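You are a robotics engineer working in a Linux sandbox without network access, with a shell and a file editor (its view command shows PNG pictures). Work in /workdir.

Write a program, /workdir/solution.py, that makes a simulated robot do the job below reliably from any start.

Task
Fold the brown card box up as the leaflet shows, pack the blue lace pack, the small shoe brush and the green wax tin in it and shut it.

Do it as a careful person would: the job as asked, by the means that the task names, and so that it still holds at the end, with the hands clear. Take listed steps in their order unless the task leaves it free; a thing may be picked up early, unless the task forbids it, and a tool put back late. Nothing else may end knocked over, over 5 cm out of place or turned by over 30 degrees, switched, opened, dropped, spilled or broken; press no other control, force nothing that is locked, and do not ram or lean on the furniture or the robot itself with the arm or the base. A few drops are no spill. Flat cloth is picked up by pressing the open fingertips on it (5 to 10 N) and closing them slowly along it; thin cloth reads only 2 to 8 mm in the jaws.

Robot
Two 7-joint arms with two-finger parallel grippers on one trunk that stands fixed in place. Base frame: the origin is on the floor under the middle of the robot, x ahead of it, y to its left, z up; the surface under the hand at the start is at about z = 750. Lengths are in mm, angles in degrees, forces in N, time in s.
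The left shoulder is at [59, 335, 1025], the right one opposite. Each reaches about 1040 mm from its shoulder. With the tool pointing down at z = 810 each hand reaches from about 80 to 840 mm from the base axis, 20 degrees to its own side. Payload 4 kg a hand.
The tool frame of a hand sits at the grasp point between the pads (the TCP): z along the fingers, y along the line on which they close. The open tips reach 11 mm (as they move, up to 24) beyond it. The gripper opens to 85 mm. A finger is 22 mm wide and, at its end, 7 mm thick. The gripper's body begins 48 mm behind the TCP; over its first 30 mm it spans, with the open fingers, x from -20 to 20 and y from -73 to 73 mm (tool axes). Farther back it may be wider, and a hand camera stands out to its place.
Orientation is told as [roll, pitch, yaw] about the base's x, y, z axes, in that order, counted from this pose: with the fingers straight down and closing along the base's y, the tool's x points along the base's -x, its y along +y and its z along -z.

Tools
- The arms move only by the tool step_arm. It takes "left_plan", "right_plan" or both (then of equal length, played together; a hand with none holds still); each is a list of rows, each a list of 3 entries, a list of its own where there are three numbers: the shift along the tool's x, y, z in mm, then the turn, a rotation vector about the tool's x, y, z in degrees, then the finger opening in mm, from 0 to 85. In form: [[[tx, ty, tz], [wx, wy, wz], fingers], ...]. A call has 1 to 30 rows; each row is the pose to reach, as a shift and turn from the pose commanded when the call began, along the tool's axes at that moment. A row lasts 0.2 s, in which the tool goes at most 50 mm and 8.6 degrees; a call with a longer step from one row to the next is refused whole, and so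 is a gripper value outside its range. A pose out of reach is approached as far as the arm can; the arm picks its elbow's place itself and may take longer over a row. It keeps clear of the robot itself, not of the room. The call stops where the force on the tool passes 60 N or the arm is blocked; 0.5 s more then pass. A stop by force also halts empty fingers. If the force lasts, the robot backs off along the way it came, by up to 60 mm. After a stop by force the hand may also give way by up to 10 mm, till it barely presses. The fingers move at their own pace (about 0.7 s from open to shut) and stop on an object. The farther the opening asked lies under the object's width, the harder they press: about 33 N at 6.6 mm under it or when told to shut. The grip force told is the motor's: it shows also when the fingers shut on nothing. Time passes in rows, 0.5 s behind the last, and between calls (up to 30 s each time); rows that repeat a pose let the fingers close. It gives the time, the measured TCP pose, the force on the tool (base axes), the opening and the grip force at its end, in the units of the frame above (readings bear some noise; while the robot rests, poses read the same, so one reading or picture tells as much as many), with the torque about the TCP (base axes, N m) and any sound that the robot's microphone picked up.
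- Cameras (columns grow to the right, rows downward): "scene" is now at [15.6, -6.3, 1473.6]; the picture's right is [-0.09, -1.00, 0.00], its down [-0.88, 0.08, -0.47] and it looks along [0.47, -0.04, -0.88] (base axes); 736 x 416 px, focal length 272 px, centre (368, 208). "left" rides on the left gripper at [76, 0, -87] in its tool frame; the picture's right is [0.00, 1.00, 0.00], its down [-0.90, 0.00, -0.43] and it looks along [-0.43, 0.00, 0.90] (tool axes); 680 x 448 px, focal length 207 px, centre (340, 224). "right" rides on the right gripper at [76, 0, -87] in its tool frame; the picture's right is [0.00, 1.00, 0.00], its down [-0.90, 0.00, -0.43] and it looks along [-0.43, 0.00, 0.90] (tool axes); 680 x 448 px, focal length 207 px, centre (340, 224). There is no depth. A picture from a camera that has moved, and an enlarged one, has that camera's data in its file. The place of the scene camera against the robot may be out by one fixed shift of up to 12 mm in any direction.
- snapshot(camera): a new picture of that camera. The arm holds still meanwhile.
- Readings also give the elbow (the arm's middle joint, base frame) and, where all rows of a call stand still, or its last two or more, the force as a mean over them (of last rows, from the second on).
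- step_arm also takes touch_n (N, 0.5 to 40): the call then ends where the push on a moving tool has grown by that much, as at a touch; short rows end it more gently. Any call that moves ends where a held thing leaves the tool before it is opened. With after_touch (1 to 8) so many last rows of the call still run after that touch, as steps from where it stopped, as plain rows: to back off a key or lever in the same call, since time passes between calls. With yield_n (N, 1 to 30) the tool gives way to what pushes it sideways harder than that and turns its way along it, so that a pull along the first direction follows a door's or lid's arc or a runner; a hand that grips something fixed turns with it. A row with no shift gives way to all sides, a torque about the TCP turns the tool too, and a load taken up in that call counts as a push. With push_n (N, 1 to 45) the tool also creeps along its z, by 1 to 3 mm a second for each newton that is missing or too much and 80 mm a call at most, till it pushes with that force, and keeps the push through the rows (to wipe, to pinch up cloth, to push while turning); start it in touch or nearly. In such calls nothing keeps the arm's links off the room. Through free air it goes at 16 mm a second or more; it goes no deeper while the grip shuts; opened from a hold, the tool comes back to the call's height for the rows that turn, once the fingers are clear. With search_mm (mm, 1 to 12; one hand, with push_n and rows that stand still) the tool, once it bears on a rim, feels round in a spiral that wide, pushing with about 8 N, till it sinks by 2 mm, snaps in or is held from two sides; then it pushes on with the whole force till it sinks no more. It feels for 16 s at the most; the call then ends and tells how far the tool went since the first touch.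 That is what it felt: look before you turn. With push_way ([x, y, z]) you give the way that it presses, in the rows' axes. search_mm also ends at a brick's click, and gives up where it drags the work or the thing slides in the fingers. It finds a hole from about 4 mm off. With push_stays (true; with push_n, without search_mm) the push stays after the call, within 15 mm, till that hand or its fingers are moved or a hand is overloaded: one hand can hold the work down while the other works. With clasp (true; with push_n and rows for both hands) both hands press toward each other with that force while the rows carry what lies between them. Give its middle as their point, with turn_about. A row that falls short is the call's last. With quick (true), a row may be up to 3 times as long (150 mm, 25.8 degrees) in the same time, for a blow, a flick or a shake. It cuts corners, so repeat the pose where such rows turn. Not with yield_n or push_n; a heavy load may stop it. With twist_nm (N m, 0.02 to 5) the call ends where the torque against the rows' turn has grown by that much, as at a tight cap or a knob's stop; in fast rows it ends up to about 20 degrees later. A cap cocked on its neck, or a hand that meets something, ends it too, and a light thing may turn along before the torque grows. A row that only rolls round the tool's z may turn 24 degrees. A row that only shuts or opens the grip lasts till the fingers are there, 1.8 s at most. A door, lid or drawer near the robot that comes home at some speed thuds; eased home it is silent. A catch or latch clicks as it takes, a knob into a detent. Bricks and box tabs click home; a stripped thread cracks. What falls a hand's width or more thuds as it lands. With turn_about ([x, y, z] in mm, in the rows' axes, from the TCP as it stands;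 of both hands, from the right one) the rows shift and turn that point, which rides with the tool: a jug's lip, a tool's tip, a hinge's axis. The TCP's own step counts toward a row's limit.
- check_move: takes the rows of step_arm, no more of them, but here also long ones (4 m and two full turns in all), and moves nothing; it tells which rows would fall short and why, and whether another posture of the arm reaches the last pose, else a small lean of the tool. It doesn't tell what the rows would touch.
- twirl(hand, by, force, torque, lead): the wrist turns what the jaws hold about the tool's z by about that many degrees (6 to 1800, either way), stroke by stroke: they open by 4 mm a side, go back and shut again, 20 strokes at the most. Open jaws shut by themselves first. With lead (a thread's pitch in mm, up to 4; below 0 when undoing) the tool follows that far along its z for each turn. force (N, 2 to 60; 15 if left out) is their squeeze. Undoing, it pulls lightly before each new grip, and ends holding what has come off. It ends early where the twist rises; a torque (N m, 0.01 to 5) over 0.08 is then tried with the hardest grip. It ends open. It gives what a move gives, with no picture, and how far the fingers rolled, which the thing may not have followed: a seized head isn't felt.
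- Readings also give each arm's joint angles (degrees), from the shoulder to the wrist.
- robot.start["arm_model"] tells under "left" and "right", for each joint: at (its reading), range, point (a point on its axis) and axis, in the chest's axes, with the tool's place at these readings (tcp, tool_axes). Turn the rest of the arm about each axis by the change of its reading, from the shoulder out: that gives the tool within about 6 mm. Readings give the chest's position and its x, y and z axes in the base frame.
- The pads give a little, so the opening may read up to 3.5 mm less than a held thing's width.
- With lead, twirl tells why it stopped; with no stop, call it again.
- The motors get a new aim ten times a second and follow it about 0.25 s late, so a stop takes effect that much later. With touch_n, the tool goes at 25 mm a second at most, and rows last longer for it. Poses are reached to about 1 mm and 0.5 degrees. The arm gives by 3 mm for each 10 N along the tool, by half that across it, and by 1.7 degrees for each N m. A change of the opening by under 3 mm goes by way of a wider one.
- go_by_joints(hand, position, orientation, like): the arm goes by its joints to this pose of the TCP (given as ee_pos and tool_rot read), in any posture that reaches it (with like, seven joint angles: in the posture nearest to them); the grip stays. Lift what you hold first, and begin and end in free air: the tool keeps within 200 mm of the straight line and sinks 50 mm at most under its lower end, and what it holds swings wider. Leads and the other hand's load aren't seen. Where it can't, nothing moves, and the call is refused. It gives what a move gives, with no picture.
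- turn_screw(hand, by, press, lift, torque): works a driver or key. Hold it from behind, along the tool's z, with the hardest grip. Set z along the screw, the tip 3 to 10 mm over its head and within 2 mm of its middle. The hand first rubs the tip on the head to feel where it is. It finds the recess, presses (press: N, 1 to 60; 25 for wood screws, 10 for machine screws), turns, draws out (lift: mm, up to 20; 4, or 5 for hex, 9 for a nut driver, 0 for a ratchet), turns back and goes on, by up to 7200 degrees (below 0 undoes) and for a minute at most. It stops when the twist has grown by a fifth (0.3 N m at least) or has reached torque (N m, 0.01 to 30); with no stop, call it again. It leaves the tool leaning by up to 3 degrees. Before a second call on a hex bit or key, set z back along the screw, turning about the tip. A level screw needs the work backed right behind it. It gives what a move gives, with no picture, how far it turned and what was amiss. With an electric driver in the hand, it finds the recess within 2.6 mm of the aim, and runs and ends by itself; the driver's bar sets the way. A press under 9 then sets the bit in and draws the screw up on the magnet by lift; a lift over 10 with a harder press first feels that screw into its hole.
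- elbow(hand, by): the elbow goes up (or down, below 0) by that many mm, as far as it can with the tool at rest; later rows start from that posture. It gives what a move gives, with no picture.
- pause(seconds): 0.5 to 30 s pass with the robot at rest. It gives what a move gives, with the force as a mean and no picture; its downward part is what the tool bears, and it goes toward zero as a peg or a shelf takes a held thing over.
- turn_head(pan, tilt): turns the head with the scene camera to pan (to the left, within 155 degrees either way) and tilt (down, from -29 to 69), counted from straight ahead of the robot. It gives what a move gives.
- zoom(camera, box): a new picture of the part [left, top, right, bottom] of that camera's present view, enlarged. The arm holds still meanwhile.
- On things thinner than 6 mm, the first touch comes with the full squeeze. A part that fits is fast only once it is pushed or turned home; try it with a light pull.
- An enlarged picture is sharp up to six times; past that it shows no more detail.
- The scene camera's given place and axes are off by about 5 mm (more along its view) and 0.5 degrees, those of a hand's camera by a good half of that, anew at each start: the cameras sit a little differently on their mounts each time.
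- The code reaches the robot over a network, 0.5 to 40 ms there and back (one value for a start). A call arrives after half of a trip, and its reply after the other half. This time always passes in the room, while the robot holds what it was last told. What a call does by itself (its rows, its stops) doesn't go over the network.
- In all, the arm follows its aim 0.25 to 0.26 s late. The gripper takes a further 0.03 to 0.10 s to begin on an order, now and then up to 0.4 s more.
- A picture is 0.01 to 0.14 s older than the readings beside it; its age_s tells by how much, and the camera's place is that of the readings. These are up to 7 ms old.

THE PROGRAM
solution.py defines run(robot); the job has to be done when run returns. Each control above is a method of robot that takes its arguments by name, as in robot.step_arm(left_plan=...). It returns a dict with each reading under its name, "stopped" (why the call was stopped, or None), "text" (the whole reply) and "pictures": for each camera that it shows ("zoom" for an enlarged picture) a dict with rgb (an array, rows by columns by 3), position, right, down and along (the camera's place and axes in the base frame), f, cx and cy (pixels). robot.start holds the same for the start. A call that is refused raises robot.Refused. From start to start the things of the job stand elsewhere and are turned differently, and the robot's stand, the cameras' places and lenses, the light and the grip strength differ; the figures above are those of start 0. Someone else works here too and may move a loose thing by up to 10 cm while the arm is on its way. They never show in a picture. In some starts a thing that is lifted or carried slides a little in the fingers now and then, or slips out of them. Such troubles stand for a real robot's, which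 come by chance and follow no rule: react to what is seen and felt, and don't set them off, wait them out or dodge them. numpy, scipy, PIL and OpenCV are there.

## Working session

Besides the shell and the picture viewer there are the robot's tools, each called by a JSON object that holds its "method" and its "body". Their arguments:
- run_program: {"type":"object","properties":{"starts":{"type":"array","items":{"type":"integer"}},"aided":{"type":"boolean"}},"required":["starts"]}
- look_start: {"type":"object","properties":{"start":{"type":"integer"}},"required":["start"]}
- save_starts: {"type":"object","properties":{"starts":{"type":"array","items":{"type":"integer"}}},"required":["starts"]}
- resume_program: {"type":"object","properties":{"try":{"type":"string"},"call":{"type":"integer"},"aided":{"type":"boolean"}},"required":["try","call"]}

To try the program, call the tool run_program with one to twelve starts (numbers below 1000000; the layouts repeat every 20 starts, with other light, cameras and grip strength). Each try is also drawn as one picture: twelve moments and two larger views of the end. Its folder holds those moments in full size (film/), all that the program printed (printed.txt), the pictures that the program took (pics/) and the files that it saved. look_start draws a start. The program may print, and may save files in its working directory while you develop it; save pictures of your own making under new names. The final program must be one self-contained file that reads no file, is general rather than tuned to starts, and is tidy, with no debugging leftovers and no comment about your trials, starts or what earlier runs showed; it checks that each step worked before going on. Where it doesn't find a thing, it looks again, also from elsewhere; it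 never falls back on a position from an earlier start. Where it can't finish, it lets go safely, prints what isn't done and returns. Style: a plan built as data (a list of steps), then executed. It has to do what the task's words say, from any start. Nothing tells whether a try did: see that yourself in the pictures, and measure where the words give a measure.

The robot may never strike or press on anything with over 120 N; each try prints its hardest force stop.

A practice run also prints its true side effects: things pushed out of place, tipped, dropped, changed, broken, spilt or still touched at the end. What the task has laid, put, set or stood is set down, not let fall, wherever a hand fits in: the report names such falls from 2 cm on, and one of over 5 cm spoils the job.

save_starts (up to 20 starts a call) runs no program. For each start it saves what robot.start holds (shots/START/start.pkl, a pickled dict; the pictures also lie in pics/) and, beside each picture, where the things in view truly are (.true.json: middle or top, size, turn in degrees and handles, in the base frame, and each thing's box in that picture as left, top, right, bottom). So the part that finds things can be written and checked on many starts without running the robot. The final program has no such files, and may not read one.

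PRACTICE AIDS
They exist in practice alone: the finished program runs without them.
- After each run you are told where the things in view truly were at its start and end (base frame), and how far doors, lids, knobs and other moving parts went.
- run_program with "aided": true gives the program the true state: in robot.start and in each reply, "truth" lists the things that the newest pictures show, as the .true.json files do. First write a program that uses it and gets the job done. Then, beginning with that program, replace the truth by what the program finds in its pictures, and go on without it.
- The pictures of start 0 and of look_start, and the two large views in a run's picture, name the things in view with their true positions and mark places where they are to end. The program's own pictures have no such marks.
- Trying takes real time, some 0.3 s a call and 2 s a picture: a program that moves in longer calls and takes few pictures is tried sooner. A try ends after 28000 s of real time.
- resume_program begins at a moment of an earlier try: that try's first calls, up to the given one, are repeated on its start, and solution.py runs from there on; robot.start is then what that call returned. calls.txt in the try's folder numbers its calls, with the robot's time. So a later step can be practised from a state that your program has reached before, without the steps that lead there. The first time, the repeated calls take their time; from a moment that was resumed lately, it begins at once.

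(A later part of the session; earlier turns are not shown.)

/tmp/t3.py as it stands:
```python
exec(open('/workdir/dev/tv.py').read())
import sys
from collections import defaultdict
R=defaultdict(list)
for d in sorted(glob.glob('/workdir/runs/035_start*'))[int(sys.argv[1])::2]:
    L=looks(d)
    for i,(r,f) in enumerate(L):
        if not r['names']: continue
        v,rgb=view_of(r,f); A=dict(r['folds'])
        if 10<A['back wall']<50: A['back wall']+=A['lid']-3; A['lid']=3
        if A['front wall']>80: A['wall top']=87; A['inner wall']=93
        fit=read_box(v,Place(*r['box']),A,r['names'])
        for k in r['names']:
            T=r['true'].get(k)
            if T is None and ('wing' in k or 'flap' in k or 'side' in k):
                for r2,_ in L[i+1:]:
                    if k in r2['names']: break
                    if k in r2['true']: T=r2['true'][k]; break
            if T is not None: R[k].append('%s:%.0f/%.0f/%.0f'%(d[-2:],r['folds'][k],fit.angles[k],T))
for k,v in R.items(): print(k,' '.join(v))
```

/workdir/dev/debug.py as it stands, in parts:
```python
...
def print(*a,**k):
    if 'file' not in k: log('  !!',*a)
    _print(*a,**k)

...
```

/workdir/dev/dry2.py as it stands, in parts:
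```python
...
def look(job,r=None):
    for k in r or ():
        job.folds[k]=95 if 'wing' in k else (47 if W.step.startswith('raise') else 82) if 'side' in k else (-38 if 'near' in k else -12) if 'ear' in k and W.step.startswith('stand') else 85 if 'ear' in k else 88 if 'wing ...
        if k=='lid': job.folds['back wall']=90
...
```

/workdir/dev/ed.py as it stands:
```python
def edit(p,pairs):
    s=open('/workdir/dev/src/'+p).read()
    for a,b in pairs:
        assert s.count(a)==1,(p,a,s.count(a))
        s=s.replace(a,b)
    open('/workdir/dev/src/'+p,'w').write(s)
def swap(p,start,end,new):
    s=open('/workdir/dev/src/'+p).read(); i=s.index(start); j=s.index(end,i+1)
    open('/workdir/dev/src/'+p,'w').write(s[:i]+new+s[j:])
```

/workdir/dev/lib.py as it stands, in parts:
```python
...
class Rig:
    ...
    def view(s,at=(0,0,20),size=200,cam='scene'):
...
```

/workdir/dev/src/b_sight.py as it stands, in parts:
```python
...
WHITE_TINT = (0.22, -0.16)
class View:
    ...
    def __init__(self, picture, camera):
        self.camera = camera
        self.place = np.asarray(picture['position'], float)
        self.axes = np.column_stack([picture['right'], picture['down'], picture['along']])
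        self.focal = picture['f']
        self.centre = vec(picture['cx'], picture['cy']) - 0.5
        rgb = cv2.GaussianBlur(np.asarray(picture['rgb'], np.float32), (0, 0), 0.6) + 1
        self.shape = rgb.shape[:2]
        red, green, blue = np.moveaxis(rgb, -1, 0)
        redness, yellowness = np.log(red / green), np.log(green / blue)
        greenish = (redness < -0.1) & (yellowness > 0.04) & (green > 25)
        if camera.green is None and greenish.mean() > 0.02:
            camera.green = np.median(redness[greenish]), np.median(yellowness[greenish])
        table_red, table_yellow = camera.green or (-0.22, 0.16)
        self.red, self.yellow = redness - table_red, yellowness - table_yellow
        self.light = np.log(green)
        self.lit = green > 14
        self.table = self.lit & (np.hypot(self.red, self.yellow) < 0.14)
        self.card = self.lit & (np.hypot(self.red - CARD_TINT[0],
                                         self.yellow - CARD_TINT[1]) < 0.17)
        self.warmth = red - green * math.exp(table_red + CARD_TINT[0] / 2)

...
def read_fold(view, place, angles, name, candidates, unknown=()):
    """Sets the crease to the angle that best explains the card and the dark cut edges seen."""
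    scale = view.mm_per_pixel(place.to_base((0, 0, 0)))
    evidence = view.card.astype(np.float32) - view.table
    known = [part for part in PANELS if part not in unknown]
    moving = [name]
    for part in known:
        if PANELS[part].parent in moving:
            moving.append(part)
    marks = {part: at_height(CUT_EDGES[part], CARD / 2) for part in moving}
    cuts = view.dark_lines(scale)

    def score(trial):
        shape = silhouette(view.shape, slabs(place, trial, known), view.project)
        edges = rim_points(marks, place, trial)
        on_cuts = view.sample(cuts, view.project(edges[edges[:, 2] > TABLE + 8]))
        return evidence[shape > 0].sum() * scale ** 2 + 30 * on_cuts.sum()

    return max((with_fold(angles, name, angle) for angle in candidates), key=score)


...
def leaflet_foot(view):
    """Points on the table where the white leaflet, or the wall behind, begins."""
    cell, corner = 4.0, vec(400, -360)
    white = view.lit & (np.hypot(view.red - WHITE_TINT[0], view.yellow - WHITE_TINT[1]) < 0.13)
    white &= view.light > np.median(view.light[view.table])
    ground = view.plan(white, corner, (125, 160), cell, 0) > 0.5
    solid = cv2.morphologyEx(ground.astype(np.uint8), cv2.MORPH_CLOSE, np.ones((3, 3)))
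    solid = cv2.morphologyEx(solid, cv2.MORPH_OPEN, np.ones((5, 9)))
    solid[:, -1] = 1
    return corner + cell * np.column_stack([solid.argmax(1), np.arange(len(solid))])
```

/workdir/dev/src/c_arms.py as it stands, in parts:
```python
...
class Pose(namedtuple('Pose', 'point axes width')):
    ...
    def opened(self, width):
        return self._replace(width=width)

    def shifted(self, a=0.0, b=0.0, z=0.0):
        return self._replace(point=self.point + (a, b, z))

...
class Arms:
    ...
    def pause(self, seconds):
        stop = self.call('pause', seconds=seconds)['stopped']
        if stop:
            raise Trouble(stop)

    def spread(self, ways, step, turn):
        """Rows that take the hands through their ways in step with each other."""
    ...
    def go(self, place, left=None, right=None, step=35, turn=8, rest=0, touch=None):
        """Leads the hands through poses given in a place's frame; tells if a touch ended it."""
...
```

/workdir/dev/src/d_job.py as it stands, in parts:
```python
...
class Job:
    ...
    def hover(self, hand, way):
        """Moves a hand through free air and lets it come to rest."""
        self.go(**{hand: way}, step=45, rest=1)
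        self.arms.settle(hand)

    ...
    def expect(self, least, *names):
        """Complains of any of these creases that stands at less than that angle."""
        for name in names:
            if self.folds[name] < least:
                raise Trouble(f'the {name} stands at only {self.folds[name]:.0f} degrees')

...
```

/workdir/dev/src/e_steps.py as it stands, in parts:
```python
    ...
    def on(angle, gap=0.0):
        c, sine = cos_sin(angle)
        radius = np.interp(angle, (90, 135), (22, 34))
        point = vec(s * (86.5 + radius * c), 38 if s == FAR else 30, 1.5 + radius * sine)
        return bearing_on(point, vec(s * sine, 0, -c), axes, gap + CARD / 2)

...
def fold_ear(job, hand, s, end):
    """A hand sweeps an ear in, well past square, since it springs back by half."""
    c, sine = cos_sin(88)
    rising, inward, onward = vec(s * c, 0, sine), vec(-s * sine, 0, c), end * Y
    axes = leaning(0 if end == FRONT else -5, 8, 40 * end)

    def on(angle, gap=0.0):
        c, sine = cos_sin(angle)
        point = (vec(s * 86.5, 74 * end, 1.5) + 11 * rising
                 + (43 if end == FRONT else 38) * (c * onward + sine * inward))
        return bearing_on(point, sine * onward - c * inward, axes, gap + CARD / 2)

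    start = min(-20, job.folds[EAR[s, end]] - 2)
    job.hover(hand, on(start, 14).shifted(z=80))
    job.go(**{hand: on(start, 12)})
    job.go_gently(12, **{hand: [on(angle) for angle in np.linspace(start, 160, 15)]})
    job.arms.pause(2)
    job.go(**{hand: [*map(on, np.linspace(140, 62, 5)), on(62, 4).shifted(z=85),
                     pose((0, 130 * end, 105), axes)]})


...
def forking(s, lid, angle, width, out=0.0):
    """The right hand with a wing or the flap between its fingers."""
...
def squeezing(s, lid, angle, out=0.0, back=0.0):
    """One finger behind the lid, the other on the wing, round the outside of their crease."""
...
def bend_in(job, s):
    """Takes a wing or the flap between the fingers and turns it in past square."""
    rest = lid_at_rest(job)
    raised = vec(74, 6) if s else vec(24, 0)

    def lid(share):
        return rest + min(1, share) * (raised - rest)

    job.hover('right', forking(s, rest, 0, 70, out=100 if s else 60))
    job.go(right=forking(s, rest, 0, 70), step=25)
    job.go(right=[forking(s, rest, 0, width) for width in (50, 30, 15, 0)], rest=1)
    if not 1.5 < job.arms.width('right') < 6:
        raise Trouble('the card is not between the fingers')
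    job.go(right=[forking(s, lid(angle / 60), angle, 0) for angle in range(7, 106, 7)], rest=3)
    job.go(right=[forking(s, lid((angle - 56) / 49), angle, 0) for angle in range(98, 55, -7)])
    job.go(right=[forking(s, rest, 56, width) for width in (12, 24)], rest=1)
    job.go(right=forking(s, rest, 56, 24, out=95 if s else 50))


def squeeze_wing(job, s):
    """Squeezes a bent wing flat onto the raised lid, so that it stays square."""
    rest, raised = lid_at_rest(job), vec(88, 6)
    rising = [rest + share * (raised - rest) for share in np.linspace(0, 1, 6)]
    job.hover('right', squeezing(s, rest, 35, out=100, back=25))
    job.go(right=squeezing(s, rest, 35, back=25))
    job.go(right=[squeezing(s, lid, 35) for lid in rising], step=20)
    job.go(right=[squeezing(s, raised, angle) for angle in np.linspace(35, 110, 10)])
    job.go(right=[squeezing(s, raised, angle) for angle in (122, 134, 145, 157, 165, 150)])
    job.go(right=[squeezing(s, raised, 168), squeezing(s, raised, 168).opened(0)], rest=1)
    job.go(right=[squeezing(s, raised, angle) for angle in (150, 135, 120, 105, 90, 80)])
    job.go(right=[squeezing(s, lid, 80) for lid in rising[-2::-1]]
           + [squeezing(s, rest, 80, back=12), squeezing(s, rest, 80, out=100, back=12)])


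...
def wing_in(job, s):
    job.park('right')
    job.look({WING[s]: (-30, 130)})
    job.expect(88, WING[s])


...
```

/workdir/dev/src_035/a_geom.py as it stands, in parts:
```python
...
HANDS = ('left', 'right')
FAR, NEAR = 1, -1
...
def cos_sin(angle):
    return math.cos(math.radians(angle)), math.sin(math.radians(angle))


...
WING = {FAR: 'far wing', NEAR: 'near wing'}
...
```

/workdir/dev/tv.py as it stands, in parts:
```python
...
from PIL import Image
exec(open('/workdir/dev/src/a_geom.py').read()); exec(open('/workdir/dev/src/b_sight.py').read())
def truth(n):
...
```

```bash
cd /workdir/runs; awk '/^== pack the small/,/^== ok: pack the green/' 037_start152/log.txt | grep -vE "park|changed by" | cut -c1-120 | head -64
```

```text
== pack the small shoe brush #268
   #269 seek t=502 L[-33 423 252] F[-1 -0 0] w0.3 e289 
  @270 look a1.00 0.3s box[431 -71 0] err[1.2 -0.4 -0.1] | 
     item blue  g0 s0.79 [410 -50 2] [-2 0 12 -2]
     item small g0 s1.21 [408 142 -6] [2 0 10 -1]
     item green g0 s0.87 [517 277 0] [1 -1 10 0]
   #272 pick_up t=505 L[-26 212 109] F[0 -2 -0] w53.5 e150 
     item small g0 s1.20 [407 139 -6] [3 3 10 -1]
   #274 pick_up t=506 L[-23 209 39] F[0 -0 0] w53.5 e127 
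   #275 pick_up t=508 L[-21 211 8] F[-0 1 0] w53.5 e114 
   #276 pick_up t=510 L[-20 211 9] F[-0 -0 -0] w28.0 e114 
     stopped: stopped in row 12 (left hand): the held thing left the tool; the commanded pose is now the measured one
   #277 pack t=513 L[-22 -19 75] F[-0 0 0] w0.2 e26 
  !! Trying to pack the small shoe brush: the left hand lost its hold.
   #278 let_go t=515 L[-20 -18 91] F[-0 1 1] w9.9 e32 
   #279 let_go t=516 L[-22 -18 195] F[-0 0 -0] w9.9 e62 
   #281 packed t=520 L[-25 421 251] F[0 0 0] w0.2 e283 
  @282 look a1.00 0.3s box[431 -71 0] err[1.2 -0.5 -0.3] | 
     item small g3 s0.31 [455 -11 10] [-44 61 10 -11]
  !! Trying to pack the small shoe brush: the small shoe brush does not lie in its place in the box.
   #285 seek t=525 L[-30 416 251] F[1 1 1] w0.2 e284 
  @286 look a1.00 0.3s box[431 -71 0] err[1.1 -0.2 -0.3] | 
     item blue  g0 s0.78 [410 -50 2] [-2 0 12 -2]
     item small g0 s1.17 [410 50 -2] [1 0 10 1]
     item green g0 s0.86 [517 277 0] [1 -1 10 0]
   #288 pick_up t=529 L[-21 123 111] F[-0 0 -0] w54.3 e112 
     item small g0 s1.26 [409 47 -2] [2 3 10 1]
   #290 pick_up t=530 L[-22 117 39] F[0 0 1] w54.3 e85 
   #291 pick_up t=531 L[-22 116 39] F[-0 0 1] w54.3 e86 
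  !! Trying to pack the small shoe brush: the fingers met something on the way down to the small shoe brush.
   #292 let_go t=533 L[-23 115 54] F[-0 0 -0] w64.2 e91 
   #293 let_go t=535 L[-24 116 159] F[-0 -0 -1] w64.2 e132 
   #295 packed t=538 L[-26 418 252] F[0 0 0] w0.0 e294 
  @296 look a1.00 0.3s box[431 -73 0] err[1.0 -0.2 -0.4] | 
     item small g3 s0.31 [456 -13 10] [-45 63 10 -11]
  !! Trying to pack the small shoe brush: the small shoe brush does not lie in its place in the box.
   #299 seek t=542 L[-30 420 250] F[0 -0 0] w0.0 e297 
  @300 look a1.00 0.3s box[431 -73 0] err[1.1 -0.1 -0.4] | 
     item blue  g0 s0.78 [410 -52 2] [-2 0 12 -2]
     item small g0 s1.17 [410 50 -2] [1 0 10 1]
     item green g0 s0.87 [517 277 0] [1 -1 10 0]
   #302 pick_up t=546 L[-19 123 110] F[0 -0 -0] w54.3 e128 
     item small g0 s1.27 [409 47 -2] [2 3 10 1]
   #304 pick_up t=547 L[-23 122 40] F[0 0 0] w54.3 e97 
   #305 pick_up t=549 L[-22 122 9] F[1 -0 0] w54.3 e86 
   #306 pick_up t=551 L[-22 122 10] F[0 0 0] w28.0 e86 
   #307 pack t=553 L[-23 -30 71] F[1 0 -0] w28.0 e36 
   #308 set_down t=556 L[-24 -32 13] F[1 -0 -0] w28.0 e18 
   #309 set_down t=557 L[-24 -32 13] F[-0 -0 -1] w37.9 e18 
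   #310 set_down t=560 L[-24 -33 120] F[1 -0 -1] w37.9 e54 
   #311 packed t=563 L[-28 420 252] F[-1 0 -1] w0.2 e292 
  @312 look a1.00 0.3s box[431 -73 0] err[1.2 -0.2 -0.3] | 
     item small g3 s0.55 [414 -109 -2] [-5 3 13 3]
== ok: pack the small shoe brush t=563 elbow 297 force 2 L [45 7 55 105 -6 70 11] R [-62 32 -44 94 -16 78 26]
== pack the green wax tin #313
   #314 seek t=564 L[-29 420 252] F[0 -0 -1] w0.2 e292 
  @315 look a1.00 0.3s box[431 -73 0] err[1.1 -0.3 -0.3] | 
     item blue  g0 s0.78 [410 -52 2] [-2 0 12 -2]
     item small g0 s0.39 [734 -24 60] [-325 -82 13 -59]
     item green g0 s0.87 [517 277 0] [1 -1 10 0]
   #317 pick_up t=566 L[88 346 103] F[-0 1 -1] w78.8 e191 
     item green g0 s0.81 [516 274 0] [2 2 10 0]
   #319 pick_up t=568 L[87 348 37] F[1 1 -0] w78.8 e187 
   #320 pick_up t=570 L[87 349 8] F[-0 -1 -0] w78.8 e184 
```

```bash
cd /workdir/dev; python3 - <<'E'
exec(open('/workdir/dev/ed.py').read())
edit('b_sight.py',[
("""        self.warmth = red""","""        self.white = self.lit & (np.hypot(self.red - WHITE_TINT[0],
                                          self.yellow - WHITE_TINT[1]) < 0.13)
        self.warmth = red"""),
("""    white = view.lit & (np.hypot(view.red - WHITE_TINT[0], view.yellow - WHITE_TINT[1]) < 0.13)
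    white &= view.light > np.median(view.light[view.table])
""","""    white = view.white & (view.light > np.median(view.light[view.table]))
"""),
("""    evidence = view.card.astype(np.float32) - view.table
    known""","""    evidence = view.card - 2.0 * view.table - 1.5 * view.white
    known"""),
])
edit('c_arms.py',[
("""                done = int(re.search(r'row (\\d+)', stop).group(1))
                rows = [{**told, **row} for row in rows[min(max(done - 1, 1), len(rows) - 1):]]
""","""                done = int(re.search(r'row (\\d+)', stop).group(1))
                rows = [{**told, **row} for row in rows[min(max(done - 1, 1), len(rows) - 1):]]
                rows = self.spread({hand: [row[hand] for row in rows] for hand in HANDS},
                                   step, turn)
"""),
])
edit('e_steps.py',[
("""    job.go(right=forking(s, rest, 56, 24, out=95 if s else 50))
""","""    job.go(right=forking(s, rest, 56, 24, out=95 if s else 50))
    job.folds[WING[s] if s else 'flap'] = 52.0
"""),
("job.look({WING[s]: (-30, 130)})","job.look({WING[s]: (-30 if job.folds[WING[s]] < 30 else 30, 130)})"),
("job.expect(88, WING[s])","job.expect(86 if s == FAR else 88, WING[s])"),
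("""    job.hover('right', squeezing(s, rest, 35, out=100, back=25))
    job.go(right=squeezing(s, rest, 35, back=25))
    job.go(right=[squeezing(s, lid, 35) for lid in rising], step=20)
    job.go(right=[squeezing(s, raised, angle) for angle in np.linspace(35, 110, 10)])
    job.go(right=[squeezing(s, raised, angle) for angle in (122, 134, 145, 157, 165, 150)])
    job.go(right=[squeezing(s, raised, 168), squeezing(s, raised, 168).opened(0)], rest=1)
""","""    start = min(65, job.folds[WING[s]] - 17)
    job.hover('right', squeezing(s, rest, start, out=100, back=25))
    job.go(right=squeezing(s, rest, start, back=25))
    job.go(right=[squeezing(s, lid, start) for lid in rising], step=20)
    for angles in (np.linspace(start, 80, 6), (90, 100, 110), (122, 134, 145, 157, 165, 150)):
        job.go(right=[squeezing(s, raised, angle) for angle in angles])
    job.go(right=[squeezing(s, raised, 158), squeezing(s, raised, 168).opened(0)])
    job.arms.pause(1)
"""),
("""    c, sine = cos_sin(88)
    rising""","""    c, sine = cos_sin(88)
    rising"""),
("+ 11 * rising","+ np.interp(angle, (0, 90), (12, 32)) * rising"),
('''    """A hand sweeps an ear in, well past square, since it springs back by half."""''',
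'''    """A hand sweeps an ear in, well past square, since it springs back by half.

    The fingers rise as they go, which keeps the ear's tip from digging into the card below.
    """'''),
("on(62, 4).shifted(z=85)","on(62, 4).shifted(z=70)"),
])
E
sed -i "s/035_start/037_start/; s/if 10<A\['back wall'\]<50/if 0/" /tmp/t3.py; python3 /tmp/t3.py 0 >/tmp/o1 2>&1 & python3 /tmp/t3.py 1 > /tmp/o2 2>&1; wait; cat > /tmp/bad.py <<'E'
import sys
for l in sys.stdin:
    w=l.split(); name=' '.join(x for x in w if ':' not in x); v=[x for x in w if ':' in x]
    bad=[x for x in v if abs(float(x.split('/')[1])-float(x.split('/')[2]))>(2 if 'wing' in name else 5)]
    if bad: print(name,len(v),' '.join(bad))
E
sort /tmp/o1 /tmp/o2 | python3 /tmp/bad.py; ls ../runs/037_start152/state* ../runs/037_start153/state* | tr '\n' ' '
```

```text
far side 12 52:44/0/45 54:48/0/48 56:50/0/49 58:44/0/43 60:48/0/49 67:48/0/49 67:86/86/80
far side 12 53:50/0/49 55:46/0/48 57:40/0/44 59:42/0/44 64:44/0/47 70:48/0/49
far wing 11 67:6/-16/97 67:-4/-16/97 67:-2/-16/97 67:4/-16/97
flap 8 52:96/94/88 56:94/94/88 58:94/94/87 60:90/94/87
flap 15 53:95/95/89 53:95/95/89 53:95/95/89 53:95/95/89 55:90/94/87 57:96/94/88 59:92/94/88 64:94/94/87
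near side 12 54:92/92/85
near wing 7 56:94/94/91
near wing 7 53:104/104/101 59:104/104/100
../runs/037_start152/state_007.json ../runs/037_start152/state_018.json ../runs/037_start152/state_038.json ../runs/037_start152/state_045.json ../runs/037_start152/state_066.json ../runs/037_start152/state_141.json ../runs/037_start152/state_158.json ../runs/037_start152/state_186.json ../runs/037_start152/state_199.json ../runs/037_start152/state_218.json ../runs/037_start152/state_239.json ../runs/037_start152/state_252.json ../runs/037_start152/state_268.json ../runs/037_start152/state_313.json ../runs/037_start152/state_343.json ../runs/037_start153/state_007.json ../runs/037_start153/state_018.json ../runs/037_start153/state_034.json ../runs/037_start153/state_041.json ../runs/037_start153/state_062.json ../runs/037_start153/state_079.json ../runs/037_start153/state_096.json ../runs/037_start153/state_128.json ../runs/037_start153/state_141.json ../runs/037_start153/state_160.json ../runs/037_start153/state_198.json ../runs/037_start153/state_211.json ../runs/037_start153/state_227.json ../runs/037_start153/state_242.json ../runs/037_start153/state_257.json 
```

```bash
cd /workdir/dev; ls; wc -l src/*
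```

```text
build.sh
debug.py
dry.py
dry2.py
e1.py
e2.py
e3.py
ed.py
lib.py
mk.sh
mock.py
resume.sh
show.sh
src
src_033
src_035
st.py
sum.sh
tv.py
vis.py
x1.py
  176 src/a_geom.py
  366 src/b_sight.py
  218 src/c_arms.py
  172 src/d_job.py
  856 src/e_steps.py
 1788 total
```

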